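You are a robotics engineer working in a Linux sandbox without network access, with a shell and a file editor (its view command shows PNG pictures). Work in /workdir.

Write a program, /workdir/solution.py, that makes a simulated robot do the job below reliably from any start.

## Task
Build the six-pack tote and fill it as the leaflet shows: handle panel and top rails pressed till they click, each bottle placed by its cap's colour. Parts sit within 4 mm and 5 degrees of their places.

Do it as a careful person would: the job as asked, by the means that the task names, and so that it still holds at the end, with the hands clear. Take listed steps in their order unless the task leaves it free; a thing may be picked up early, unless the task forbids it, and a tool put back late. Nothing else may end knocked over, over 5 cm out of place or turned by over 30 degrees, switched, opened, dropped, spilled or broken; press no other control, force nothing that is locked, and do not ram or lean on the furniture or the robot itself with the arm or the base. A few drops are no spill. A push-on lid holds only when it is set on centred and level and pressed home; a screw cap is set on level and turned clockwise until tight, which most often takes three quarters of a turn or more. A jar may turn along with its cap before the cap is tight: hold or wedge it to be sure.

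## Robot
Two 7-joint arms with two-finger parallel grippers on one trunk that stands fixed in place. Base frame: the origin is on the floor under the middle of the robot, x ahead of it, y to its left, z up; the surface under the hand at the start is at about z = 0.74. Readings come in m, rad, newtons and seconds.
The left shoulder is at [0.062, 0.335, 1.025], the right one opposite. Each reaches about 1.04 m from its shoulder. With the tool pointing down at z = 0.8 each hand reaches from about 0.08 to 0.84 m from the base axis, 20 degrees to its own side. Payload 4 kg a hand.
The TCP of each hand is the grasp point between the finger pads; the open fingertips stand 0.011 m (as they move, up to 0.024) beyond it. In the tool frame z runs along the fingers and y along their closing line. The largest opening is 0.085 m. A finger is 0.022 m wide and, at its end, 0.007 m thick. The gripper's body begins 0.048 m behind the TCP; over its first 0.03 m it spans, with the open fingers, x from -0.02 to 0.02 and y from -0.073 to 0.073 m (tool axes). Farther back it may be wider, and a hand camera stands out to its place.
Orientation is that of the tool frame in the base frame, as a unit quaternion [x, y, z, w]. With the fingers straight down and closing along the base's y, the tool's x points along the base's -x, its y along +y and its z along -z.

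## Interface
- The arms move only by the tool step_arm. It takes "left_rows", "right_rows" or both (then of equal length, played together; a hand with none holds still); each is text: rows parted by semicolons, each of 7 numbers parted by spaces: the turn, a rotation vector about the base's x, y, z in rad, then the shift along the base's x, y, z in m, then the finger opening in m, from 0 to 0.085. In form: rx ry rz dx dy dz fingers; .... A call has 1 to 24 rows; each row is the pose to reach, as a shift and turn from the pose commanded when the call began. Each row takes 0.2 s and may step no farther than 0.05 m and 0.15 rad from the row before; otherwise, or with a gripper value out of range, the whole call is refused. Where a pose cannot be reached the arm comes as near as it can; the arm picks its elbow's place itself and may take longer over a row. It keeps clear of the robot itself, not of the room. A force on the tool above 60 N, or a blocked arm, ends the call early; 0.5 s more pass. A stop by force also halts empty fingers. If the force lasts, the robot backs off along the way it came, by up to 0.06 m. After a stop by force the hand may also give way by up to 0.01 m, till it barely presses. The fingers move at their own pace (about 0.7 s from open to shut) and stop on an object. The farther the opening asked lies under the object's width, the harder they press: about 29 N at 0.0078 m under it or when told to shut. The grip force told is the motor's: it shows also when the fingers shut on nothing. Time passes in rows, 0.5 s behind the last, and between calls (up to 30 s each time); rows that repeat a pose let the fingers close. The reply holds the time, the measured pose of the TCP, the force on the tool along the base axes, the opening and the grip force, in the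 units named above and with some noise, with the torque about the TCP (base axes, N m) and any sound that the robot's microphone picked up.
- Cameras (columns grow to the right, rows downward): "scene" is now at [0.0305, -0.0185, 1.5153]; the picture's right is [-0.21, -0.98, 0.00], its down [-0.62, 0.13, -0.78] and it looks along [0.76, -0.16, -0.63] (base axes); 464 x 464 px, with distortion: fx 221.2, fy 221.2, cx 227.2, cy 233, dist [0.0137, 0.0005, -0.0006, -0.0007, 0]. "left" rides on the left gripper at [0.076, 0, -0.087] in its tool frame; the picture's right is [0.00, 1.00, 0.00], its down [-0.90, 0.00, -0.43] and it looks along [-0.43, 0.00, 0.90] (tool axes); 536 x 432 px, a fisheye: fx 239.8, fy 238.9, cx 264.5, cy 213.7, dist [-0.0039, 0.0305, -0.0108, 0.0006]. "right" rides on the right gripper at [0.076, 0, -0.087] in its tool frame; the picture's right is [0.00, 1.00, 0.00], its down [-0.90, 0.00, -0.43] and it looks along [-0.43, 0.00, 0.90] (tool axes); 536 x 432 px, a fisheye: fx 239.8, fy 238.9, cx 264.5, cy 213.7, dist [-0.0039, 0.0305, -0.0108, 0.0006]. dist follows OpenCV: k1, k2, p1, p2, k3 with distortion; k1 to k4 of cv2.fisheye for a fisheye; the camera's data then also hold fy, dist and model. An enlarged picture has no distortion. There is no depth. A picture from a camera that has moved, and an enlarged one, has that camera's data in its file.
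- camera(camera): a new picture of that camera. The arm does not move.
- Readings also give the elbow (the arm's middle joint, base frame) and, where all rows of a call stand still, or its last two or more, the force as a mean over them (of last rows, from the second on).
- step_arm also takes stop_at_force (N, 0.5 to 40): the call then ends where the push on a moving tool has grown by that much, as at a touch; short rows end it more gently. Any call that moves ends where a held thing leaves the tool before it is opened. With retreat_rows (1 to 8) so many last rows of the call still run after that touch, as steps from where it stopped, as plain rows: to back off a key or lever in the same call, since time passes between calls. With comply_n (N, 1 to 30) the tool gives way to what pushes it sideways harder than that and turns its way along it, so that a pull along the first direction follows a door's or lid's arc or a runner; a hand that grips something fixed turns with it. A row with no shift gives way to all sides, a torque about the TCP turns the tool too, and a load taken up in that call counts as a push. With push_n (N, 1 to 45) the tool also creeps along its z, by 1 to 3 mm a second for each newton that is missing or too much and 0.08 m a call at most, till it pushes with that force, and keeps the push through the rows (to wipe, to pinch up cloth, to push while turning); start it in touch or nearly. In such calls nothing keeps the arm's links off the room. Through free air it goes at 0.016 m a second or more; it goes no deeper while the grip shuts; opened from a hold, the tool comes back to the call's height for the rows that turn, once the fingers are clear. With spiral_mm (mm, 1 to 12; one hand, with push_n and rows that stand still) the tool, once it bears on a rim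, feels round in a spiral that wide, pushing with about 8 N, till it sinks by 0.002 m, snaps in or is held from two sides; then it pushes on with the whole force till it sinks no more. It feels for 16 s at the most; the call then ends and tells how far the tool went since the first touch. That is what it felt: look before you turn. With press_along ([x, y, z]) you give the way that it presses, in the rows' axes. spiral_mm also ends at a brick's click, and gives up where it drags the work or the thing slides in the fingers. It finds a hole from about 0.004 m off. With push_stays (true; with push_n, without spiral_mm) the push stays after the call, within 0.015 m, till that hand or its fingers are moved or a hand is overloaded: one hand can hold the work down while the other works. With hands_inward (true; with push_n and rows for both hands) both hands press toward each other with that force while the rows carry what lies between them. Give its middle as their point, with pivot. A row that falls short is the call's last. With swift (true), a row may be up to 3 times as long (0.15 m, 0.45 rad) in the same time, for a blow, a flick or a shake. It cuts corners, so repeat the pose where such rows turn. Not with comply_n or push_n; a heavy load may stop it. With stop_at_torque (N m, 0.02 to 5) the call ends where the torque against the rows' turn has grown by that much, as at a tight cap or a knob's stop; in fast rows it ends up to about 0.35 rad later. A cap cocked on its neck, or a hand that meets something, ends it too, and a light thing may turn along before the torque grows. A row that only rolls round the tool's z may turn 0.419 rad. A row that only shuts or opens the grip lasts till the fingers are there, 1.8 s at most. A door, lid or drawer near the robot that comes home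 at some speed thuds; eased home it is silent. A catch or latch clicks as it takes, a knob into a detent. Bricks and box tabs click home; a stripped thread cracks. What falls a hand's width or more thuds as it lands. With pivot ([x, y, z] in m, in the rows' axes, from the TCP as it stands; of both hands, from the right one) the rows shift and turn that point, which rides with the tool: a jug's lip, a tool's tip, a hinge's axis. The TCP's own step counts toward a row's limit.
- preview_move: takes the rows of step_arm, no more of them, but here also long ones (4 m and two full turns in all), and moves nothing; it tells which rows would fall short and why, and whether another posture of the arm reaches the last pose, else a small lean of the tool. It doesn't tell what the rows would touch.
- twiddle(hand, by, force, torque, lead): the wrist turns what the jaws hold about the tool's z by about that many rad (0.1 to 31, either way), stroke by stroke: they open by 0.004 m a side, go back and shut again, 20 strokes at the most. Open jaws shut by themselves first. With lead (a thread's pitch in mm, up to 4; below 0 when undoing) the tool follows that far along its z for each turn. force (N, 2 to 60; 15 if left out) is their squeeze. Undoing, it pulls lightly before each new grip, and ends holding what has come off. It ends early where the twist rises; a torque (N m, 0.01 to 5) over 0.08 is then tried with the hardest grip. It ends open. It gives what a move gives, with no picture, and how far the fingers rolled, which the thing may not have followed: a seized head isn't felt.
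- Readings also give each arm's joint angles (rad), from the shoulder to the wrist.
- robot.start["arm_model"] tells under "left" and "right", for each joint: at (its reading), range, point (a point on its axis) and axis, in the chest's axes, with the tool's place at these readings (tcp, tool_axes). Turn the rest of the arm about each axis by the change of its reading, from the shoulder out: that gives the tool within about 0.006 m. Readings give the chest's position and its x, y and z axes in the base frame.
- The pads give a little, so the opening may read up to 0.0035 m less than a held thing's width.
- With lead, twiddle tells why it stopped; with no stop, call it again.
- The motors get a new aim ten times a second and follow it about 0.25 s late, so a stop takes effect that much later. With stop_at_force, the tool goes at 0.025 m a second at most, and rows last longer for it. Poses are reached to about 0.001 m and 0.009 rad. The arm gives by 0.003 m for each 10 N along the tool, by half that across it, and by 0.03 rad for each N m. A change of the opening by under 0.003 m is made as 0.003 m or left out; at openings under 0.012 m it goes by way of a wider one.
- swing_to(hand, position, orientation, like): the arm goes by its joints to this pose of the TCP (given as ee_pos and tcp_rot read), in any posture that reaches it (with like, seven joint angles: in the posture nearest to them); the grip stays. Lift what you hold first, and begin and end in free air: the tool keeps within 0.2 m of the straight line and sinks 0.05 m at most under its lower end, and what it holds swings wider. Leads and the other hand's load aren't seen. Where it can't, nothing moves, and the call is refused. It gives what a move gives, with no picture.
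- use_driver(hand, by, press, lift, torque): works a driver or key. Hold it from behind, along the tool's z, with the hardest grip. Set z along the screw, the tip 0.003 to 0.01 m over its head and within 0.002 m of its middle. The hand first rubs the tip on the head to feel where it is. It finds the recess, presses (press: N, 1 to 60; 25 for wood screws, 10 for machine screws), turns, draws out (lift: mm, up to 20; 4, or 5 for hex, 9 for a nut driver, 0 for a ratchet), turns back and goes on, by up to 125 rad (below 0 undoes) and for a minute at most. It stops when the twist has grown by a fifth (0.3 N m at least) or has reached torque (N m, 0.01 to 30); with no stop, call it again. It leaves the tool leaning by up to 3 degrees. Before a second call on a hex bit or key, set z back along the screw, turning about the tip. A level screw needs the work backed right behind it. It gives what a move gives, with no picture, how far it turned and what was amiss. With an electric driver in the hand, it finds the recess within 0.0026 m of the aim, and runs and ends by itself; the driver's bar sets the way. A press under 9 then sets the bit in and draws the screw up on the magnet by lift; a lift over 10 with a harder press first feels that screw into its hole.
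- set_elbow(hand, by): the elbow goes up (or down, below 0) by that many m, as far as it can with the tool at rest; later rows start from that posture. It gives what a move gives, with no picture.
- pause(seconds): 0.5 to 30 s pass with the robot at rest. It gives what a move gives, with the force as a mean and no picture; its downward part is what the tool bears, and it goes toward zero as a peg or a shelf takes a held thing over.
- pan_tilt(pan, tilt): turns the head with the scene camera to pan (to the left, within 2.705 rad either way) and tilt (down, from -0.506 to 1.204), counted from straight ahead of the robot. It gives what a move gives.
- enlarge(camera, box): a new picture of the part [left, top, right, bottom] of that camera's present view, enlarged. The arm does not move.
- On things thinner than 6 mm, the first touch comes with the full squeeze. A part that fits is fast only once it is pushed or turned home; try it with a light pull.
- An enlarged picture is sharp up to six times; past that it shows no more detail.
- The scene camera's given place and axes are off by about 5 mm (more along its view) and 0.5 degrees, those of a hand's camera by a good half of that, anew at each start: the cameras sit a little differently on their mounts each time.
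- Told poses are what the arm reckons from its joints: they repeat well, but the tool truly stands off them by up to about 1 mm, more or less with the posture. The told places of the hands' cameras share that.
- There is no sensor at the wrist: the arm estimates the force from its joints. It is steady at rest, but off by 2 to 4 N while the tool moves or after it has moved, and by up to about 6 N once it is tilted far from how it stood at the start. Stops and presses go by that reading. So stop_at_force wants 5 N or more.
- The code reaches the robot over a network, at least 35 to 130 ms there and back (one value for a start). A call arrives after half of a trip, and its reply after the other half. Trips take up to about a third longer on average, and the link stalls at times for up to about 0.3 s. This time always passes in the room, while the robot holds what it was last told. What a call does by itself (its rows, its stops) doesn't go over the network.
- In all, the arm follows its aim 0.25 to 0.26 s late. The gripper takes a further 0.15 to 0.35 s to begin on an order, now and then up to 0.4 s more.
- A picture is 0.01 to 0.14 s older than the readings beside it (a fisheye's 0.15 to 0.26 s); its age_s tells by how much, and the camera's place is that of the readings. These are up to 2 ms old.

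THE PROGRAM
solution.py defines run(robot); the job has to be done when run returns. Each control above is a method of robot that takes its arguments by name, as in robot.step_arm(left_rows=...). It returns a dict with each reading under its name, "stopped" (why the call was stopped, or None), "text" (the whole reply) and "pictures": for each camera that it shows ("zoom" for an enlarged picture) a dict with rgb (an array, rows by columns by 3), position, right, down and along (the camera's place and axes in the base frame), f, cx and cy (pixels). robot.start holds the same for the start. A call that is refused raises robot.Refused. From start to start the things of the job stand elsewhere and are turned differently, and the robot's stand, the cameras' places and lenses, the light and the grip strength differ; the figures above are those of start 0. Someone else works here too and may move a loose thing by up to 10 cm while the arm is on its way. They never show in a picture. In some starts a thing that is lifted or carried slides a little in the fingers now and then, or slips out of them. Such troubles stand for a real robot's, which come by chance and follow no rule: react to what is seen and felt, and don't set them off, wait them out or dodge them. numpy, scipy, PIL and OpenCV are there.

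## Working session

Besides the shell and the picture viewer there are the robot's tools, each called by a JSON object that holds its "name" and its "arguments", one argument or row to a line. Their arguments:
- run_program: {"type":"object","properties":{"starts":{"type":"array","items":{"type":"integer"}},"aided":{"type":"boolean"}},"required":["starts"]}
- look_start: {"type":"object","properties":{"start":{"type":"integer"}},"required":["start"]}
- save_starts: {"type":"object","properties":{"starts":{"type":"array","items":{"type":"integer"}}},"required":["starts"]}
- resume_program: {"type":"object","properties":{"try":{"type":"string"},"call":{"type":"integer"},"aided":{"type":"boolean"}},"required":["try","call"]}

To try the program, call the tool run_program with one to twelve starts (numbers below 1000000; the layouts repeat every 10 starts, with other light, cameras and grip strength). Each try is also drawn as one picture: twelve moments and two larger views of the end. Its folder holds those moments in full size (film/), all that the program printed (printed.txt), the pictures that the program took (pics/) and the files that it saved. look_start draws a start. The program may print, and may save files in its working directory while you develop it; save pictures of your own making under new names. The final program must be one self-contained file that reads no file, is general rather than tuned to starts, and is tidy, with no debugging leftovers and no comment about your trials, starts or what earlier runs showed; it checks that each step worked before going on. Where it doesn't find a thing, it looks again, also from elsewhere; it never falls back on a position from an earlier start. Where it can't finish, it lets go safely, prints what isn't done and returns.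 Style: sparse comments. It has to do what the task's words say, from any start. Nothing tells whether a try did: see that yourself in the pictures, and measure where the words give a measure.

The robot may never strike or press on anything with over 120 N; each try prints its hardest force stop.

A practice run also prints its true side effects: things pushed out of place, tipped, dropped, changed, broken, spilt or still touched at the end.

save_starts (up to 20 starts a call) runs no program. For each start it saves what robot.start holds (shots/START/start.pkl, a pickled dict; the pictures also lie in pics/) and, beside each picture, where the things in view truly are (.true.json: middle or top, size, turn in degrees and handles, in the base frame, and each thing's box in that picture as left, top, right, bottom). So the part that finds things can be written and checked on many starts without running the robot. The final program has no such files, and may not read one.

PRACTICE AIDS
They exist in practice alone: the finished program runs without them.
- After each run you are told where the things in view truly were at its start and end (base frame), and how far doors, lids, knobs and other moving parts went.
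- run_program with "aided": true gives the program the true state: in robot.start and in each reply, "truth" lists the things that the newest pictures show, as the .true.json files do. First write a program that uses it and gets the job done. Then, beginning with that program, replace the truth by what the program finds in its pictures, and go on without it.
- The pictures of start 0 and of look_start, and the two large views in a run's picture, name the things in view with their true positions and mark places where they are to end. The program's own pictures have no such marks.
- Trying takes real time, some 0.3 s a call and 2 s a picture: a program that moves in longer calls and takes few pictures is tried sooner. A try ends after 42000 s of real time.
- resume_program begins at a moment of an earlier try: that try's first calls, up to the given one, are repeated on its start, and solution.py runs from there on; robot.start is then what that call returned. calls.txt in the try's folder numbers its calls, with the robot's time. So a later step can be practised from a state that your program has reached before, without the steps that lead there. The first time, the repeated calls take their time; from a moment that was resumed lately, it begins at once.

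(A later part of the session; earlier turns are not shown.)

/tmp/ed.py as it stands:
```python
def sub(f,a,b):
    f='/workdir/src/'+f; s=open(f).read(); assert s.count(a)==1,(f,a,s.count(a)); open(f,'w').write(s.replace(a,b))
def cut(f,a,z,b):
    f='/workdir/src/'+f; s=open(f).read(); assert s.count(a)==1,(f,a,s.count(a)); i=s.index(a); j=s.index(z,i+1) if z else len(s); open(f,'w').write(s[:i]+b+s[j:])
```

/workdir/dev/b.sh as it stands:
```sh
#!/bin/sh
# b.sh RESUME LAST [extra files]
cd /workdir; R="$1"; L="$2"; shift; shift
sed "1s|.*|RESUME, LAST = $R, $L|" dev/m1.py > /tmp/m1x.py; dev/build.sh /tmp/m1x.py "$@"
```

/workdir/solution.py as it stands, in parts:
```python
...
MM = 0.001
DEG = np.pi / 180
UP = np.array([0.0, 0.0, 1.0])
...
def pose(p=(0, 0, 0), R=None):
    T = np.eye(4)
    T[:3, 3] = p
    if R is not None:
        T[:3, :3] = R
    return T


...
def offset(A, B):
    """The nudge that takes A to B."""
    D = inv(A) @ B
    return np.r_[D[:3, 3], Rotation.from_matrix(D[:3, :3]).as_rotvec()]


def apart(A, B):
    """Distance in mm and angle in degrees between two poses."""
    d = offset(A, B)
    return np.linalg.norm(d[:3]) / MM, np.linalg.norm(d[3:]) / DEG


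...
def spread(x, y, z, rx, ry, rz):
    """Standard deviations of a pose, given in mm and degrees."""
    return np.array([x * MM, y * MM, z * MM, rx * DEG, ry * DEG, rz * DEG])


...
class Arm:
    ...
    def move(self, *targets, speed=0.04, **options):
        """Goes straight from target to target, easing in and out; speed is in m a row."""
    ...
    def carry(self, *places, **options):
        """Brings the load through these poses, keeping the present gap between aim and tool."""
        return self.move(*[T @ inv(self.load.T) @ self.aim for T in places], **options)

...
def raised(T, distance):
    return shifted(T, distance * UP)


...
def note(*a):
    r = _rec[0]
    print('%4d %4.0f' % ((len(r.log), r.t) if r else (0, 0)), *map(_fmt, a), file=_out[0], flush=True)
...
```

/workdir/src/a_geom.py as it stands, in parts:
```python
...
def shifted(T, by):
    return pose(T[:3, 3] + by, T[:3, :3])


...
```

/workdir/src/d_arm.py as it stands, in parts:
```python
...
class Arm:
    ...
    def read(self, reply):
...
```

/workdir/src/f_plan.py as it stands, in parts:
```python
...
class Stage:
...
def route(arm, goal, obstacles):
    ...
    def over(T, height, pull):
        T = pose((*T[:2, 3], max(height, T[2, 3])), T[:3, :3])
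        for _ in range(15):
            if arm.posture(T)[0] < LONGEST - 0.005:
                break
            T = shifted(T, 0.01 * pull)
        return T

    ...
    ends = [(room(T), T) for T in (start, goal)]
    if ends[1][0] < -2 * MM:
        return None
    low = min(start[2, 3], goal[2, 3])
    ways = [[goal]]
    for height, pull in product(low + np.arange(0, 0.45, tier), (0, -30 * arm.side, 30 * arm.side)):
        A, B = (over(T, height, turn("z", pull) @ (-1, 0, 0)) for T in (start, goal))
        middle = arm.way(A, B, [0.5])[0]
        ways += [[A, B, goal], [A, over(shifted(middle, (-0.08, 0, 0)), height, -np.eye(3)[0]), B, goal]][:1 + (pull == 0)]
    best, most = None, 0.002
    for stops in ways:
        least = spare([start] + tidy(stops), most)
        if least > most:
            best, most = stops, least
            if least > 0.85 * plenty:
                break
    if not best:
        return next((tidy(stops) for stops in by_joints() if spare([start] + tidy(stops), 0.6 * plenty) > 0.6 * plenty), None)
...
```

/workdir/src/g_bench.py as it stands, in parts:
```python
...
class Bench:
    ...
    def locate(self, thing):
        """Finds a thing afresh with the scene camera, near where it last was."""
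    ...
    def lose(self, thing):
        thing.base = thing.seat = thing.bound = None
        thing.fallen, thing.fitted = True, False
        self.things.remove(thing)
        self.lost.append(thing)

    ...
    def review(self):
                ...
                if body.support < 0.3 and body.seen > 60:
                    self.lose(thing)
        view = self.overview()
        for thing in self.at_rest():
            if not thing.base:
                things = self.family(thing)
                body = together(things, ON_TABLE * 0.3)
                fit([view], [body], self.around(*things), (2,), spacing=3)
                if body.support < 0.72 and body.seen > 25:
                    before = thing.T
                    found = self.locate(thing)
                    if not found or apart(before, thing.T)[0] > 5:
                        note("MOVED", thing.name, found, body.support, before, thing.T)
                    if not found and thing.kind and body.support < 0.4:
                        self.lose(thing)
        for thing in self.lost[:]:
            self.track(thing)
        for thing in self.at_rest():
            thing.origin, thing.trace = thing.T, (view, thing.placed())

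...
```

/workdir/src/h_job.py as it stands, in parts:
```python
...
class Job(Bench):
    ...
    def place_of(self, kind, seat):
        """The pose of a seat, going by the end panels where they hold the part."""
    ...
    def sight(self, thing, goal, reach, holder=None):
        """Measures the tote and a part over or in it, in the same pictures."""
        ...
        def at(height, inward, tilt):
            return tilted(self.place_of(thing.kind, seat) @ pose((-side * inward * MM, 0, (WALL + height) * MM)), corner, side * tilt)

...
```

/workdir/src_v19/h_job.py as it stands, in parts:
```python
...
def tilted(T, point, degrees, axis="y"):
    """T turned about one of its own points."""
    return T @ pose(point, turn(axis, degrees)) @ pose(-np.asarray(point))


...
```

```bash
cd /workdir; sed -n 461,919p src/h_job.py
```

```text
            if len(tried) < 12 and all(np.linalg.norm(step - other) > 0.01 for other in tried):
                tried.append(step)
        strokes = chain(((stroke(from_behind(unit(step)), step + 0.01 * unit(step), self.around()), step, False) for step in tried),
                        ((stroke(on_top, step, self.around(thing)), step, True) for step in tried))
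        plan, step, pressing = next((option for option in strokes if option[0]), (None,) * 3)
        if not plan:
            raise Trouble(f"the {thing.name} lies where no hand gets at it")
        note("DRAG", plan.arm.name, bool(pressing), step / MM, thing.T @ plan.grasp)
        self.approach(thing, plan)
        arm, T = plan.arm, thing.T @ plan.grasp
        arm.move(raised(T, 0.012), speed=0.005, stop_at_force=8)
        arm.move(raised(T, -0.006 if pressing else 0), speed=0.003, stop_at_force=6)
        if pressing:
            arm.move(arm.aim, arm.aim, shifted(arm.aim, step), speed=0.006, push_n=9)
        else:
            arm.move(shifted(arm.aim, step + 0.01 * unit(step)), speed=0.005, stop_at_force=12)
            arm.move(shifted(arm.aim, -0.005 * unit(step)))
        arm.move(raised(arm.aim, 0.06), speed=0.01)
        arm.resync()
        thing.origin, thing.T = thing.T, shifted(thing.T, step)
        self.lose(thing)

    def stand_up(self, bottle):
        """Raises a bottle that has fallen over by its neck, with its foot on the table."""
        known, axis = self.around(bottle), bottle.T[:3, 2]
        relief, hinge = Relief(known, self.height), unit(np.cross(axis, UP))

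        def way(step):
            for share in np.linspace(0, 1, 10)[1:]:
                turned = Rotation.from_rotvec(share * math.acos(axis[2]) * hinge).as_matrix()
                T = pose(bottle.T[:3, 3] + share * step, turned @ bottle.T[:3, :3])
                yield raised(T, relief.rise(apply(T, bottle.shape.wires)[None])[0] + 2 * MM)

        clear, steps = self.clearance(known[:-1]), np.c_[grid(np.zeros(2), 0.18, 0.03), np.zeros(169)]
        steps = [step for step in steps if clear(bottle.T[:3, 3] + step) > 0.045 and step @ axis >= 2 * abs(step @ hinge)]
        for step in sorted(steps, key=lambda step: np.linalg.norm(step) + 3 * max(bottle.T[0, 3] + step[0] - 0.75, 0))[:12]:
            poses = list(way(step))
            upright = Stage([(poses[-1], 0)], known, [bottle.kind.wide], 0.03)
            for plan in islice(self.plans(grasps(bottle.kind), self.standing(bottle), upright), 12):
                if all(plan.arm.slack(T @ plan.grasp) > 0 and gap(hand_at(T @ plan.grasp, 0.03), known) > 2 * MM for T in poses):
                    note("STAND", plan.arm.name, plan.cost, step / MM, bottle.T @ plan.grasp)
                    self.approach(bottle, plan)
                    self.close_on(bottle, plan)
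                    plan.arm.carry(*[between(bottle.T @ inv(plan.start), np.eye(4), s) @ T for s, T in zip(np.linspace(0, 1, 9), poses)], speed=0.012)
                    plan.arm.carry(raised(poses[-1], -3 * MM), speed=0.003, stop_at_force=6)
                    self.release(plan.arm)
                    bottle.origin = bottle.T
                    return self.lose(bottle)
        raise Trouble(f"the {bottle.name} lies where no hand gets at it")

    def retrieve(self, thing, last):
        """Gets a fallen part back into a hand, held by its top edge, fit for the last stage."""
        for _ in range(4):
            self.review()
            if thing.round and thing.T[2, 2] < 0.9:
                self.stand_up(thing)
                continue
            plan = self.choose(grasps(thing.kind), self.standing(thing), last)
            if plan:
                note("DIRECT", plan.arm.name, plan.cost)
                bound = inv(self.floor.T) @ plan.goal
                self.take(thing, plan)
                if max(apart(inv(plan.arm.hold), plan.grasp)) < 8:
                    thing.bound, thing.fallen = bound, False
                    return
                return self.hand_over(plan.arm, last)
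            if thing.round:
                plan = self.choose(grasps(thing.kind), self.standing(thing), anywhere())
                if not plan:
                    break
                self.take(thing, plan)
                self.set_aside(plan.arm)
                continue
            options = []
            for plan in islice(self.pickings(thing, [(thing.T, 0)]), 80):
                if len(options) < 6 and all(plan.arm is not other.arm or apart(plan.grasp, other.grasp)[1] > 25
                                            or apart(plan.grasp, other.grasp)[0] > 40 for _, other in options):
                    then = self.meeting(thing, plan.arm, plan.grasp, plan.widths[1], last)
                    options.append((plan.cost + (then.cost if then else 99), plan))
            note("options", np.array([cost for cost, _ in options]))
            cost, plan = min(options, key=lambda option: option[0], default=(99, None))
            if cost < 90:
                note("PICK", plan.arm.name, plan.cost, plan.widths[1] / MM, thing.T @ plan.grasp)
                self.take(thing, plan)
                return self.hand_over(plan.arm, last)
            self.drag(thing)
        raise Trouble(f"the {thing.name} cannot be taken up again")

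    def lay_rails(self):
        """Sees that the hands are empty and that the loose rails lie flat on the table."""
        if self.holder:
            self.set_aside(self.holder)
        self.review()
        for rail in self.loose(TOP_RAIL):
            if rail.fallen:
                self.retrieve(rail, self.free_spots(rail, [turn("z", yaw) for yaw in range(0, 360, 30)], TOP_RAIL.thickness))
                self.put_down(self.holder, self.floor.T @ rail.bound)

    # ------------------------------------------------------------ fitting parts

    def place_of(self, kind, seat):
        """The pose of a seat, going by the end panels where they hold the part."""
        T = self.floor.T @ seat
        ends = {t.seat[1, 3] > 0: t.T @ inv(t.seat) for t in self.things if t.kind is END_PANEL and t.seat is not None}
        if kind is TOP_RAIL:
            return ends[seat[1, 3] > 0] @ seat
        if kind in GROOVED:
            a, b = (apply(ends[side > 0], (seat[0, 3], side * END_AT * MM, WALL * MM)) for side in (-1, 1))
            along = (b - a) * np.sign(seat[1, 0])
            return flat(*(a + b)[:2] / 2, T[2, 3], np.arctan2(along[1], along[0]) / DEG)
        return T

    def watch(self, holder, goal):
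        """Brings the other hand's camera to where it best sees the held part meet the tote."""
        arm, held = self.other(holder), holder.load
        marks = self.marks(held, goal)
        holder_eye = self.eyes.place(holder.name)[:3, 3]
        things = pieces_of(self.things) + holder.pieces()
        seen = [~hidden(holder_eye, points, things, -0.7 * MM) for points in marks]
        standing = self.around() + holder.pieces() + holder.pieces(goal @ inv(holder.hold))
        options = []
        for target, heading, lean, distance in product([p.mean(0) for p in marks[::2]], range(0, 360, 20), (20, 35, 50, 65, 78), (0.1, 0.16)):
            T = pose(target, pointing(heading, lean)) @ pose((-0.03, 0, -distance))
            if arm.slack(T) > 0.02 and not arm.swivel(T):
                camera = T @ self.eyes.riding[arm.name]
                mark = 0
                for points, known in zip(marks, seen):
                    sight = unit(points - camera[:3, 3])
                    fresh = np.linalg.norm(np.cross(sight, unit(points - holder_eye)), axis=1)
                    shown = ~hidden(camera[:3, 3], points, things + hand_at(T, arm.width)[:1], -0.7 * MM) & (sight @ camera[:3, 2] > 0.7)
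                    mark += np.sqrt(np.sum(shown * np.where(known, fresh, 1.3) / np.linalg.norm(points - camera[:3, 3], axis=1)))
                options.append((mark - abs(arm.twist(T)) / 40, T))
        tries = 0
        for mark, T in sorted(options, key=lambda option: -option[0]):
            if gap(arm.pieces(T), standing, 0.035) > 0.03 and tries < 3:
                tries += 1
                if route(arm, T, self.around() + holder.pieces()):
                    note("watch", mark, T)
                    try:
                        return self.travel(arm, T)
                    except Trouble:
                        self.park(arm)

    def marks(self, held, goal):
        """Points of the held part, and of the tote, round each end of the edge that goes in first."""
        own, tote = (np.vstack([apply(T, shape.wires) for shape, T in pieces])
                     for pieces in (held.placed(), pieces_of(self.family(self.floor))))
        half, marks = held.shape.hull[:, 0].max(), []
        for side in (-1, 1):
            spot = apply(goal, (side * half, 0, held.kind.entry))
            for points in (own, tote):
                marks.append(points[np.argsort(np.linalg.norm(points - spot, axis=1))[:40:2]])
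        return marks

    def sight(self, thing, goal, reach, holder=None):
        """Measures the tote and a part over or in it, in the same pictures."""
        tote = [t for t in self.family(self.floor) if t is not thing]
        marks = np.vstack(self.marks(thing, goal))
        views = [self.eyes.look("scene", np.vstack([thing.corners(), together(tote).corners()]))]
        for name, arm in self.arms.items():
            if not arm.resting:
                eye = self.eyes.place(name)[:3, 3]
                shown = marks[~hidden(eye, marks, pieces_of(self.things) + hand_at(arm.T, arm.width)[:1], -0.7 * MM)]
                views.append(self.eyes.look(name, shown if reach < 5 and len(shown) > 8 else None, 0.02))
        doubt = spread(3, 3, 3, 2, 2, 0.001) if thing.round else IN_HAND if holder else spread(1.5, 1.5, 2, 1, 1, 1)
        for again in (False, True):
            grip = pose(inv(thing.T)[:3] @ holder.T[:, 3]) if holder else np.eye(4)
            body = Body([(shape, inv(grip) @ T) for shape, T in thing.pieces], thing.T @ grip, doubt)
            whole = together(tote, ON_TABLE * 0.5)
            fit(views, [whole, body], self.around(thing, *tote), (reach, 2, 1.2), CAMERA_DOUBT)
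            note("sight", whole.support, whole.seen, body.support, body.seen, offset(self.floor.T, whole.T) / spread(1, 1, 1, 1, 1, 1),
                 offset(thing.T @ grip, body.T) / spread(1, 1, 1, 1, 1, 1))
            if body.support > 0.68 or whole.support < 0.55 or thing.round or again:
                break
            self.match(thing, views, [thing.T] + (self.swung(holder, range(-33, 34, 6)) if holder else [
                raised(tilted(thing.T, (0, 0, 0), pitch), height) for pitch, height in product((-9, -4, 0, 4, 9), (0.012, 0.03))]))
        if min(whole.support, body.support) < 0.5:
            return False
        put(tote, whole.T)
        ends = [t for t in tote if t.kind is END_PANEL]
        if holder and thing.kind in GROOVED + (TOP_RAIL,):
            bodies = [Body(END, self.floor.T @ t.seat, IN_TOTE) for t in ends]
            fit(views, bodies + [body], self.around(thing, *ends), (2, 1.2))
            for end, fitted in zip(ends, bodies):
                end.T = fitted.T
        thing.T = body.T @ inv(grip)
        if holder:
            holder.hold = inv(holder.T) @ thing.T
        return True

    def arrive(self, arm, T):
        """Brings the load down to a pose, again and again till it is there exactly."""
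        foot = arm.load.shape.hull
        foot = foot[foot[:, 2] < foot[:, 2].min() + MM]
        for _ in range(4):
            arm.carry(shifted(T, 7 * MM * UP), T, T, speed=0.004)
            miss = np.abs(apply(T, foot) - apply(arm.load.T, foot))[:, :2].max()
            if miss < 0.35 * MM:
                break

    def off_seat(self, thing, T):
        """How far the corners of a part are off their places: sideways, and the highest."""
        corners = thing.pieces[0][0].hull
        misses = apply(thing.T, corners) - apply(T, corners)
        return np.linalg.norm(misses[:, :2], axis=1).max(), misses[:, 2].max()

    def thread(self, arm, seat, shake):
        """Sets a slat or the handle panel into the grooves, one end after the other; tells whether both are in."""
        thing = arm.load
        side = np.sign(apply(inv(thing.T), self.eyes.place(arm.name)[:3, 3])[0] - inv(arm.hold)[0, 3])
        corner = np.array([side * 107.5 * MM, 0, 0])

        def at(height, inward, tilt):
            return tilted(self.place_of(thing.kind, seat) @ pose((-side * inward * MM, 0, (WALL + height) * MM)), corner, side * tilt)

        self.arrive(arm, at(3, 1.5, 2.6))
        if not self.sight(thing, self.place_of(thing.kind, seat), 2, arm):
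            return False
        self.arrive(arm, at(2, 1.5, 2.6))
        sway = np.array([0, 1, 0, -1] * 3) * shake
        stopped = arm.carry(*[at(0.5 - 0.4 * i, 1.5, 2.6) @ pose((0, s, 0)) for i, s in enumerate(sway)], at(-4.5, 1.5, 2.6),
                            stop_at_force=8)
        stopped = stopped or arm.carry(at(-4.5, -1.3, 2.6), at(-4.5, -1.3, 1.5), *[
            tilted(at(-4.5, -1.3, 1.3 - 0.11 * i), corner, s / 0.215 / DEG, "z") for i, s in enumerate(sway)], at(-5, -1, 0),
            speed=0.003, stop_at_force=10)
        note("thread", stopped, offset(at(0, 0, 0), thing.T) / spread(1, 1, 1, 1, 1, 1))
        return (self.sight(thing, self.place_of(thing.kind, seat), 8, arm)
                and self.off_seat(thing, self.place_of(thing.kind, seat))[1] < (WALL - 2) * MM)

    def insert(self, arm, seat):
        thing, kind = arm.load, arm.load.kind
        for attempt in range(5):
            goal = self.place_of(kind, seat)
            if attempt:
                arm.move(shifted(arm.aim, (goal[2, 3] + kind.entry + 0.012 - thing.T[2, 3]) * UP), speed=0.008)
            else:
                aside = 0.012 * thing.round * np.sign(seat[0, 3]) * self.floor.T[:3, 0]
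                self.travel(arm, shifted(goal, aside + (kind.entry + 0.02) * UP) @ inv(arm.hold), 0.03)
                self.watch(arm, goal)
            if not self.sight(thing, goal, 12, arm):
                self.find(self.floor)
                if not self.gauge(arm):
                    thing.bound = None
                raise Trouble(f"the {kind.name} is not seen over the tote")
            if kind in GROOVED:
                if not self.thread(arm, seat, min(attempt, 2) * 0.7 * MM):
                    continue
            else:
                self.arrive(arm, shifted(self.place_of(kind, seat), (kind.entry + 4 * MM) * UP))
                if not self.sight(thing, goal, 2, arm):
                    continue
                self.arrive(arm, shifted(self.place_of(kind, seat), (kind.entry + 3 * MM) * UP))
            goal = self.place_of(kind, seat)
            force = arm.force
            stopped = arm.carry(shifted(goal, -1 * MM * UP), speed=0.004, stop_at_force=10)
            note("down", stopped, offset(goal, thing.T) / spread(1, 1, 1, 1, 1, 1), arm.force - force)
            if self.sight(thing, goal, 8, arm):
                sideways, high = self.off_seat(thing, self.place_of(kind, seat))
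                note("seat", sideways / MM, high / MM)
                if sideways < 3 * MM and high < (7 if kind in CLICKING else 3.2) * MM or self.hangs(thing, goal):
                    return
        arm.move(shifted(arm.aim, (goal[2, 3] + kind.entry + 0.02 - thing.T[2, 3]) * UP), speed=0.008)
        raise Trouble(f"the {kind.name} does not go in")

    def hangs(self, thing, T):
        """Whether a slat is well inside both grooves, and only has to go farther down."""
        corners = apply(inv(T) @ thing.T, thing.shape.hull) - thing.shape.hull
        return (thing.kind in (PLAIN, NAMED) and np.abs(corners[:, 1]).max() < 2.5 * MM and np.abs(corners[:, 0]).max() < 8 * MM
                and (T[2, 3] - self.floor.T[2, 3]) + corners[:, 2].max() < (WALL - 8) * MM)

    def touch(self, thing, along):
        """Brings the closed fingertips just over a place on a part's top edge; tells the arm and the pose at which they touch."""
        holds = [(fingertips_at((along + aside, 0, thing.kind.top), heading, lean), lean / 20 + 20 * abs(aside))
                 for heading, lean, aside in product(range(0, 360, 90), (0, 8, 16, 24), (0, -0.012, 0.012))]
        plan = self.choose(holds, Stage([(thing.T, 0)], self.around(thing), [0], 0.03), anywhere())
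        if not plan:
            raise Trouble(f"no hand gets at the {thing.name}")
        arm = plan.arm
        self.park(self.other(arm))
        arm.grip(0)
        self.travel(arm, raised(thing.T @ plan.grasp, 0.03))
        self.check(thing)
        arm.move(raised(thing.T @ plan.grasp, 0.012), speed=0.005)
        return arm, thing.T @ plan.grasp

    def tamp(self, thing):
        """Pushes down the higher end of a part that has stuck short of its seat."""
        seat, half = self.floor.T @ thing.seat, thing.shape.hull[:, 0].max()
        along = 0.65 * half * np.sign(thing.T[2, 0]) * (abs(thing.T[2, 0]) > 0.01)
        arm, touch = self.touch(thing, along)
        high = (apply(thing.T, (along, 0, 0)) - seat[:3, 3])[2]
        stopped = arm.move(raised(touch, -high - 4 * MM), speed=0.003, stop_at_force=14 + 4 * min(self.setbacks, 4))
        note("tamped", along, high / MM, stopped, (arm.T - touch)[:3, 3] / MM)
        thing.T = between(thing.T, seat, np.clip((touch - arm.T)[2, 3] / max(high, MM), 0, 1))
        arm.move(raised(touch, 0.03), speed=0.01)

    def press(self, thing):
        """Presses a part home till it clicks."""
        self.review()
        arm, touch = self.touch(thing, (0, 0.03, -0.03)[self.setbacks % 3])
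        force = arm.force
        arm.move(raised(touch, -0.008), speed=0.002, stop_at_force=6)
        for _ in range(14):
            stopped = arm.move(raised(arm.aim, -4 * MM), speed=0.002)
            if self.clicks() or stopped or (arm.force - force)[2] > 50 or (touch - arm.T)[2, 3] > 0.014:
                break
        note("pressed", (arm.T - touch)[:3, 3] / MM, arm.force - force, self.clicks())
        arm.move(raised(touch, 0.04), speed=0.01)
        if not self.clicks():
            raise Trouble(f"the {thing.name} does not click")

    def clicks(self):
        return sum("snap" in sound or "click" in sound for arm in self.arms.values() for sound in arm.heard)

    def check(self, thing):
        """Tells whether a part is down in its seat; one that is not even in line with it counts as fallen."""
        if not self.sight(thing, self.floor.T @ thing.seat, 5):
            self.find(self.floor)
            if not self.sight(thing, self.floor.T @ thing.seat, 8):
                self.lose(thing)
                raise Trouble(f"the {thing.name} is not in its place")
        seat = self.floor.T @ thing.seat
        sideways, high = self.off_seat(thing, seat)
        note("CHECK", thing.name, offset(seat, thing.T) / spread(1, 1, 1, 1, 1, 1))
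        if sideways < 4.5 * MM and high < (7 if thing.kind in CLICKING and not self.clicks() else 3.5) * MM:
            thing.T = seat
            return True
        if not self.hangs(thing, seat) and (sideways > 6 * MM or high > 9 * MM):
            thing.base, thing.seat, thing.fallen = None, None, True
            raise Trouble(f"the {thing.name} does not sit in its place")
        return False

    def fetch(self, kind, last):
        """Picks up a part of this kind in a grip that suits its seat."""
        self.review()
        for thing in self.loose(kind):
            if thing.fallen:
                return self.retrieve(thing, last())
        stage = last()
        options = [(self.choose(grasps(kind), self.standing(thing), stage), thing) for thing in self.loose(kind)]
        plan, thing = min((pair for pair in options if pair[0]), key=lambda pair: pair[0].cost, default=(None, None))
        if not plan:
            self.make_room()
            raise Trouble(f"no {kind.name} can be brought to its place")
        note("PLAN", kind.name, plan.arm.name, plan.cost, plan.start @ plan.grasp, plan.goal @ plan.grasp)
        bound = inv(self.floor.T) @ plan.goal
        self.take(thing, plan)
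        thing.bound = bound

    def sitting(self, seat):
        return next((t for t in self.things if t.seat is not None and apart(t.seat, seat)[0] < 1), None)

    def missing(self):
        return [(kind, seat) for kind, seat in self.steps if not (self.sitting(seat) and self.sitting(seat).fitted)]

    def fit_next(self):
        """Takes the next part to its seat, going on from wherever an earlier attempt ended."""
        def last():
            return self.seated(kind, self.floor.T @ seat, self.around(*(t for t in self.loose(kind) if t.fallen), self.holder and self.holder.load))

        kind, seat = self.missing()[0]
        if not self.sitting(seat):
            if self.holder and self.holder.load.kind is not kind:
                self.set_aside(self.holder)
            if not self.holder:
                self.fetch(kind, last)
            if self.holder.load.bound is None:
                self.hand_over(self.holder, last())
            arm, thing = self.holder, self.holder.load
            for each in self.arms.values():
                each.heard = []
            self.insert(arm, thing.bound)
            self.release(arm)
            thing.base, thing.seat = self.floor, thing.bound
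        thing = self.sitting(seat)
        if not self.check(thing):
            self.tamp(thing)
        elif kind in CLICKING and not self.clicks():
            self.press(thing)
        else:
            thing.fitted = True
            return
        if not self.check(thing):
            raise Trouble(f"the {thing.name} is not down in its seat")
        thing.fitted = kind not in CLICKING or self.clicks() > 0

    def inspect(self):
        """With the hands clear, looks from all sides whether the rails and the bottles have stayed in their places."""
        self.park_free()
        self.find(self.floor)
        tote = self.family(self.floor)
        views = [self.eyes.look("scene", together(tote).corners())]
        for arm in self.arms.values():
            with suppress(Trouble):
                self.peer(arm, raised(self.floor.T, 0.1)[:3, 3], -70 * arm.side, 40, 0.26)
                views.append(self.eyes.look(arm.name))
            self.park(arm)
        self.measure(tote, views)
        for thing in tote:
            if thing.round or thing.kind is TOP_RAIL:
                body = Body(thing.pieces, thing.T, spread(2, 2, 2, 1, 1, 0.001 if thing.round else 1))
                fit(views, [body], self.around(thing), (6, 2, 1.2), spacing=4)
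                note("final", thing.name, body.support, body.seen, offset(thing.T, body.T) / spread(1, 1, 1, 1, 1, 1))
                if body.seen > 60 and (body.support < 0.35 or body.support > 0.7 and apart(body.T, thing.T)[0] > 4):
                    thing.fitted = False

    def persist(self, step):
        """Tries a step again for as long as that makes sense."""
        for self.setbacks in range(16):
            try:
                if isinstance(self.trouble, Slipped):
                    arm, self.trouble = self.trouble.arm, None
                    self.slipped(arm)
                return step()
            except (Trouble, self.robot.Refused) as trouble:
                note("AGAIN", trouble)
                self.trouble = trouble
        raise self.trouble

    def prepare(self):
        self.persist(self.survey)
        colours = self.persist(self.read_leaflet)
        self.steps = WOODWORK + RAILS + [(BOTTLES[colours[i]], CELLS[i]) for i in (1, 0, 2, 4, 3, 5)]
        self.persist(self.make_room)

    def build(self):
        for _ in range(2 * len(self.steps)):
            self.persist(self.fit_next)
            if not self.missing():
                self.persist(self.inspect)
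            if not self.missing():
                return
        raise Trouble("parts keep coming out of their places")

    def let_go(self):
        """Puts down what is still in a hand, and takes the hands away."""
        for arm in self.arms.values():
            with suppress(Trouble, self.robot.Refused):
                if arm.load:
                    self.set_aside(arm)
            with suppress(Trouble, self.robot.Refused):
                if arm.load:
                    arm.move(raised(arm.aim, self.height - arm.load.corners()[:, 2].min()), speed=0.004, stop_at_force=6)
                    self.release(arm)
            arm.load = None
            with suppress(Trouble, self.robot.Refused):
                self.park(arm)


def run(robot):
    job = Job(robot)
    try:
        job.prepare()
        job.build()
        print("The tote is built and filled.")
    except (Trouble, robot.Refused) as trouble:
        print(f"Stopped, as {trouble}. Not in place:", ", ".join(kind.name for kind, _ in job.missing()) or "all parts")
    finally:
        job.let_go()
```

```bash
cd /workdir; cat /tmp/ed.py; cat /tmp/bp.py; cat dev/r3.py; cat dev/n.sh; cat dev/build.sh; ls runs | tail -30; nproc
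```

```text
def sub(f,a,b):
    f='/workdir/src/'+f; s=open(f).read(); assert s.count(a)==1,(f,a,s.count(a)); open(f,'w').write(s.replace(a,b))
def cut(f,a,z,b):
    f='/workdir/src/'+f; s=open(f).read(); assert s.count(a)==1,(f,a,s.count(a)); i=s.index(a); j=s.index(z,i+1) if z else len(s); open(f,'w').write(s[:i]+b+s[j:])
exec(open('/workdir/dev/r3.py').read())
def rest(job,r):
    for h,a in job.arms.items():
        a.rest=Arm(r,h).rest; a.T=a.aim=a.rest; a.elbow=a.posture(a.T)[1]; a.load=None
for arg in sys.argv[1:]:
    try: F,job,call,r=state(arg)
    except Exception as e: print(arg,'none'); continue
    upgrade(job); rest(job,r); print(arg)
    for kind,seat in job.missing():
        t0=time.time()
        stage=job.seated(kind,job.floor.T@seat,job.around())
        options=[(job.choose(grasps(kind),job.standing(t),stage),t) for t in job.loose(kind)]
        plan,thing=min((p for p in options if p[0]),key=lambda p:p[0].cost,default=(None,None))
        if not plan: print('  NO PLAN',kind.name); continue
        arm=plan.arm; A,B=plan.start@plan.grasp,plan.goal@plan.grasp
        arm.opening=arm.width=plan.widths[0]
        r1=route(arm,raised(A,.045),job.around()+job.other(arm).pieces()) if not arm.swivel(raised(A,.045)) else 'sw'
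        arm.load=thing; arm.hold=inv(plan.grasp); arm.T=arm.aim=raised(A,.03); arm.opening=0; arm.width=kind.thickness; thing.T=raised(plan.start,.03); thing.base=None
        r2=route(arm,raised(B,kind.entry+.02),job.around(thing)+job.other(arm).pieces())
        arm.load=None; thing.T=plan.goal; thing.base=job.floor; thing.seat=seat; thing.fitted=True
        arm.T=arm.aim=raised(B,.045); arm.opening=arm.width=kind.loose
        r3=route(arm,arm.rest,job.around()+job.other(arm).pieces())
        print('  %-12s %-5s cost %.2f'%(kind.name[:12],arm.name,plan.cost),[p[0] and round(p[0].cost,1) for p in options],_fmt(A),_fmt(B),'stretch %.3f'%arm.stretch(A),'q2 %.2f %.2f'%(arm.posture(raised(A,.03))[2][1],arm.posture(raised(B,kind.entry+.02))[2][1]),[x and len(x) for x in (r1,r2,r3)],'%.0fs'%(time.time()-t0),flush=True)
        rest(job,r)
# r3.py RUN_startS:lK ... : replays the first look after a loss, shows clues
exec(open('/workdir/dev/top.py').read())
import sys,re
def state(arg):
    F,tag=arg.split(':'); F='/workdir/runs/'+F
    call=int([l for l in open(F+'/notes.txt') if l.split()[2:]==['STATE',tag]][0].split()[0])
    r=Replay(F); job=load_state(F+'/state_%s.pkl'%tag,r); r.log=[None]*call
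    return F,job,call,r
if __name__=='__main__' and len(sys.argv)>1 and sys.argv[0].endswith('r3.py'):
    ims=[]
    for arg in sys.argv[1:]:
        F,job,call,r=state(arg); thing=job.lost[-1]
        pics=[i+1 for i in range(call,call+14) if r.all[i][2]['pictures']]
        vs=views_at(F,job,pics); print([(c,v.camera) for c,v in zip(pics,vs)])
        ov=[v for v in vs if v.camera=='scene'][2 if len(job.family(job.floor))>0 else 0]
        c=Clues(ov,thing.shape.colour,job.around(),*thing.trace)
        box=apply(thing.T,thing.shape.hull)
        ims+=[crop(thing.trace[0],box,40,400),crop(ov,box,40,400)]
        ov.picture=dict(ov.picture,rgb=(np.clip(c.votes*127+128,0,255)/1.3*ov.white.mean()).astype(np.uint8)[...,None].repeat(3,2)); ims.append(crop(ov,box,40,400))
    mont(ims,'/tmp/m.png',3,330)
#!/bin/sh
# n.sh run start [from-pattern] [exclude]
sed -n "/${3:-STATE s}/,\$p" /workdir/runs/$1_start$2/notes.txt | grep -v "${4:-zzzz}" | cut -c1-170
#!/bin/sh
cd /workdir; cat src/[a-y]_*.py dev/head.py "$@" > solution.py; python3 -m pyflakes solution.py 2>/dev/null; python3 -c "import ast;ast.parse(open('solution.py').read())"
020_start49
021_start39
022_start50
022_start51
022_start52
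022_start53
022_start54
022_start55
022_start56
022_start57
023_start60
023_start61
023_start62
023_start63
023_start64
023_start65
023_start67
023_start69
024_start30
024_start32
024_start33
024_start38
024_start56
024_start61
024_start71
024_start73
024_start74
024_start75
024_start77
024_start79
2
```

```bash
cd /workdir; python3 - <<'E'
exec(open('/tmp/ed.py').read())
sub('f_plan.py',"""        ways += [[A, B, goal], [A, over(shifted(middle, (-0.08, 0, 0)), height, -np.eye(3)[0]), B, goal]][:1 + (pull == 0)]
""","""        ways += [[A, B, goal]] + [[A, over(shifted(middle, (ahead, 0, 0)), height, -np.eye(3)[0]), B, goal]
                                  for ahead in (-0.08, 0.08) if not pull]
""")
E
dev/b.sh None 99; time python3 /tmp/bp.py 024_start33:13 024_start79:13 024_start77:13 024_start71:13
```

```text
024_start33:13
  red-capped b right cost 0.80 [np.float64(0.8), np.float64(0.8)] [863.2 -642.3 953.9|-179.96 -50.03 -0.28] [651.7 -148.9 970.0|179.75 -50.00 45.47] stretch 0.620 q2 0.96 0.34 [1, 5, 3] 3s
  yellow-cappe right cost -0.35 [np.float64(0.2), np.float64(-0.4)] [664.0 -593.0 936.0|179.97 -28.00 -30.24] [651.4 -78.9 951.8|179.82 -27.96 60.36] stretch 0.474 q2 0.59 0.56 [2, 5, 3] 4s
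  blue-capped  right cost -0.25 [np.float64(-0.3), np.float64(0.7)] [650.7 -685.5 936.0|-179.99 -28.01 -30.25] [652.1 -218.9 952.1|-179.95 -28.16 -59.75] stretch 0.500 q2 0.65 0.67 [2, 5, 3] 3s
  red-capped b left  cost -0.65 [np.float64(-0.6)] [695.4 297.5 935.0|179.99 -50.01 29.76] [579.7 -149.3 950.8|179.82 -50.11 0.41] stretch 0.446 q2 0.57 0.66 [2, 5, 4] 1s
  yellow-cappe left  cost -0.58 [np.float64(-0.6)] [615.5 392.3 935.9|-179.99 -28.02 29.75] [579.4 -79.3 951.7|180.00 -28.16 -44.73] stretch 0.390 q2 0.41 0.51 [2, 5, 3] 2s
  blue-capped  left  cost 0.21 [np.float64(0.2)] [864.5 395.7 935.9|179.97 -60.02 29.78] [580.1 -219.3 952.0|179.77 -60.11 0.47] stretch 0.571 q2 0.86 0.81 [2, 5, 4] 3s
024_start79:13
  red-capped b left  cost 0.63 [np.float64(3.7), np.float64(0.6)] [717.6 332.3 936.6|-179.94 -34.94 -29.72] [664.4 -135.2 951.8|179.95 -34.95 -0.69] stretch 0.471 q2 0.59 0.86 [2, 5, 3] 3s
  yellow-cappe right cost -0.37 [np.float64(0.2), np.float64(-0.4)] [694.5 -641.2 935.6|-179.95 -28.01 -29.71] [665.2 -65.2 950.8|-179.98 -27.94 59.27] stretch 0.512 q2 0.68 0.58 [2, 5, 3] 4s
  blue-capped  right cost -0.12 [np.float64(0.3), np.float64(-0.1)] [584.3 -629.5 935.6|-179.97 -28.00 -59.70] [663.5 -205.2 950.9|179.93 -28.01 -60.69] stretch 0.433 q2 0.51 0.69 [3, 5, 3] 3s
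  red-capped b right cost 1.98 [np.float64(2.0)] [897.0 -705.8 935.6|-179.96 -60.00 -29.73] [592.4 -134.3 950.9|179.92 -59.95 -0.65] stretch 0.643 q2 1.02 0.21 [2, 5, 4] 3s
  yellow-cappe left  cost -0.61 [-0.6] [590.7 329.0 935.7|-179.95 -27.92 -29.71] [593.3 -64.3 950.8|179.93 -27.98 -30.69] stretch 0.368 q2 0.36 0.52 [2, 5, 3] 2s
  blue-capped  left  cost 0.15 [np.float64(0.1)] [910.2 335.4 935.6|-179.97 -59.97 -29.72] [591.5 -204.3 950.9|179.92 -59.95 -0.65] stretch 0.612 q2 0.97 0.78 [2, 3, 4] 2s
024_start77:13
  red-capped b left  cost 0.85 [np.float64(2.6), np.float64(0.8)] [698.4 288.5 937.2|179.97 -35.03 -30.06] [645.5 -142.2 953.0|179.84 -35.06 -5.06] stretch 0.452 q2 0.54 0.80 [2, 5, 3] 3s
  yellow-cappe right cost -0.38 [np.float64(0.1), np.float64(-0.4)] [708.8 -613.9 936.3|-179.98 -27.99 -30.09] [651.8 -72.5 951.8|179.87 -27.92 54.91] stretch 0.514 q2 0.69 0.52 [2, 3, 3] 4s
  blue-capped  right cost -0.15 [np.float64(-0.2), np.float64(0.3)] [580.1 -661.7 936.2|-179.97 -28.02 -15.09] [639.3 -211.9 952.2|179.99 -28.14 -65.15] stretch 0.437 q2 0.51 0.65 [2, 3, 3] 3s
  red-capped b right cost 1.19 [np.float64(1.2)] [940.6 -551.4 936.2|-179.95 -60.01 -15.12] [573.8 -135.7 951.9|179.74 -60.06 -4.93] stretch 0.634 q2 0.99 0.20 [2, 5, 4] 3s
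  yellow-cappe left  cost -0.63 [-0.6] [612.7 316.2 936.2|179.98 -28.06 -30.07] [580.1 -66.0 951.8|179.91 -28.12 -35.11] stretch 0.387 q2 0.40 0.49 [2, 5, 3] 2s
  blue-capped  left  cost -0.66 [np.float64(-0.7)] [908.8 249.4 935.1|179.99 -50.02 -30.07] [567.5 -205.4 951.1|179.78 -50.02 10.02] stretch 0.616 q2 0.96 0.89 [2, 7, 4] 2s
024_start71:13 none
real	0m49.797s
user	0m49.514s
sys	0m0.112s
```

```bash
cd /workdir; python3 - <<'E'
exec(open('/tmp/ed.py').read())
sub('h_job.py',"""            force = arm.force
            stopped = arm.carry(shifted(goal, -1 * MM * UP), speed=0.004, stop_at_force=10)
            note("down", stopped, offset(goal, thing.T) / spread(1, 1, 1, 1, 1, 1), arm.force - force)
""","""            arm.carry(raised(goal, -MM), speed=0.004, stop_at_force=10)
            note("down", offset(goal, thing.T) / spread(1, 1, 1, 1, 1, 1), arm.force)
""")
sub('h_job.py',"""        stopped = arm.move(raised(touch, -high - 4 * MM), speed=0.003, stop_at_force=14 + 4 * min(self.setbacks, 4))
        note("tamped", along, high / MM, stopped, (arm.T - touch)[:3, 3] / MM)
""","""        arm.move(raised(touch, -high - 4 * MM), speed=0.003, stop_at_force=14 + 4 * min(self.setbacks, 4))
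        note("tamped", along, high / MM, (arm.T - touch)[:3, 3] / MM)
""")
cut('h_job.py',"        stopped = arm.carry(*[at(0.5 - 0.4 * i","        return (self.sight(thing, self.place_of(thing.kind, seat), 8, arm)",
"""        first_end = [at(0.5 - 0.4 * i, 1.5, 2.6) @ pose((0, s, 0)) for i, s in enumerate(sway)]
        second_end = [tilted(at(-4.5, -1.3, 1.3 - 0.11 * i), corner, s / 0.215 / DEG, "z") for i, s in enumerate(sway)]
        if not arm.carry(*first_end, at(-4.5, 1.5, 2.6), stop_at_force=8):
            arm.carry(at(-4.5, -1.3, 2.6), at(-4.5, -1.3, 1.5), *second_end, at(-5, -1, 0), speed=0.003, stop_at_force=10)
        note("thread", offset(at(0, 0, 0), thing.T) / spread(1, 1, 1, 1, 1, 1))
""")
sub('h_job.py',"""        for mark, T in sorted(options, key=lambda option: -option[0]):""","""        for _, T in sorted(options, key=lambda option: -option[0]):""")
sub('h_job.py',"""note("watch", mark, T)""","""note("watch", T)""")
sub('g_bench.py',"""                if body.support < 0.72 and body.seen > 25:
                    before = thing.T
                    found = self.locate(thing)
                    if not found or apart(before, thing.T)[0] > 5:
                        note("MOVED", thing.name, found, body.support, before, thing.T)
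                    if not found and thing.kind and body.support < 0.4:
                        self.lose(thing)
""","""                if body.support < 0.72 and body.seen > 25:
                    if not self.locate(thing) and thing.kind and body.support < 0.4:
                        self.lose(thing)
                    if thing in self.lost or apart(thing.origin, thing.T)[0] > 5:
                        note("MOVED", thing.name, thing in self.lost, body.support, thing.origin, thing.T)
""")
E
cat > dev/final.py <<'E'
# writes the tidy solution.py: the sources without the notes
import ast,glob,sys
src=''.join(open(f).read() for f in sorted(glob.glob('/workdir/src/[a-y]_*.py')))
def only_note(s):
    if isinstance(s,ast.Expr): return isinstance(s.value,ast.Call) and getattr(s.value.func,'id',None)=='note'
    return isinstance(s,ast.If) and not s.orelse and all(map(only_note,s.body))
drop=set()
for n in ast.walk(ast.parse(src)):
    if only_note(n): drop|=set(range(n.lineno-1,n.end_lineno))
out=''.join(l for i,l in enumerate(src.splitlines(True)) if i not in drop).rstrip()+'\n'
tree=ast.parse(out); assert 'note(' not in out
for f in ast.walk(tree):
    if isinstance(f,ast.FunctionDef):
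        names=[n for n in ast.walk(f) if isinstance(n,ast.Name)]
        un={n.id for n in names if isinstance(n.ctx,ast.Store)}-{n.id for n in names if isinstance(n.ctx,ast.Load)}-{'_'}
        if un: print('unused in',f.name,un)
import re
for n in set(re.findall(r'def (\w+)',out))|{t.id for s in tree.body if isinstance(s,ast.Assign) for x in s.targets for t in ast.walk(x) if isinstance(t,ast.Name)}|{a.name for s in tree.body if isinstance(s,ast.ImportFrom) for a in s.names}:
    if len(re.findall(r'\b'+n+r'\b',out))<2 and n!='run': print('never used',n)
open(sys.argv[1] if len(sys.argv)>1 else '/workdir/solution.py','w').write(out); print(len(out.splitlines()),'lines, longest',max(map(len,out.splitlines())))
E
python3 dev/final.py /tmp/final.py; dev/b.sh None 99; rm -rf src_v25; cp -r src src_v25
```

```text
2655 lines, longest 156
```

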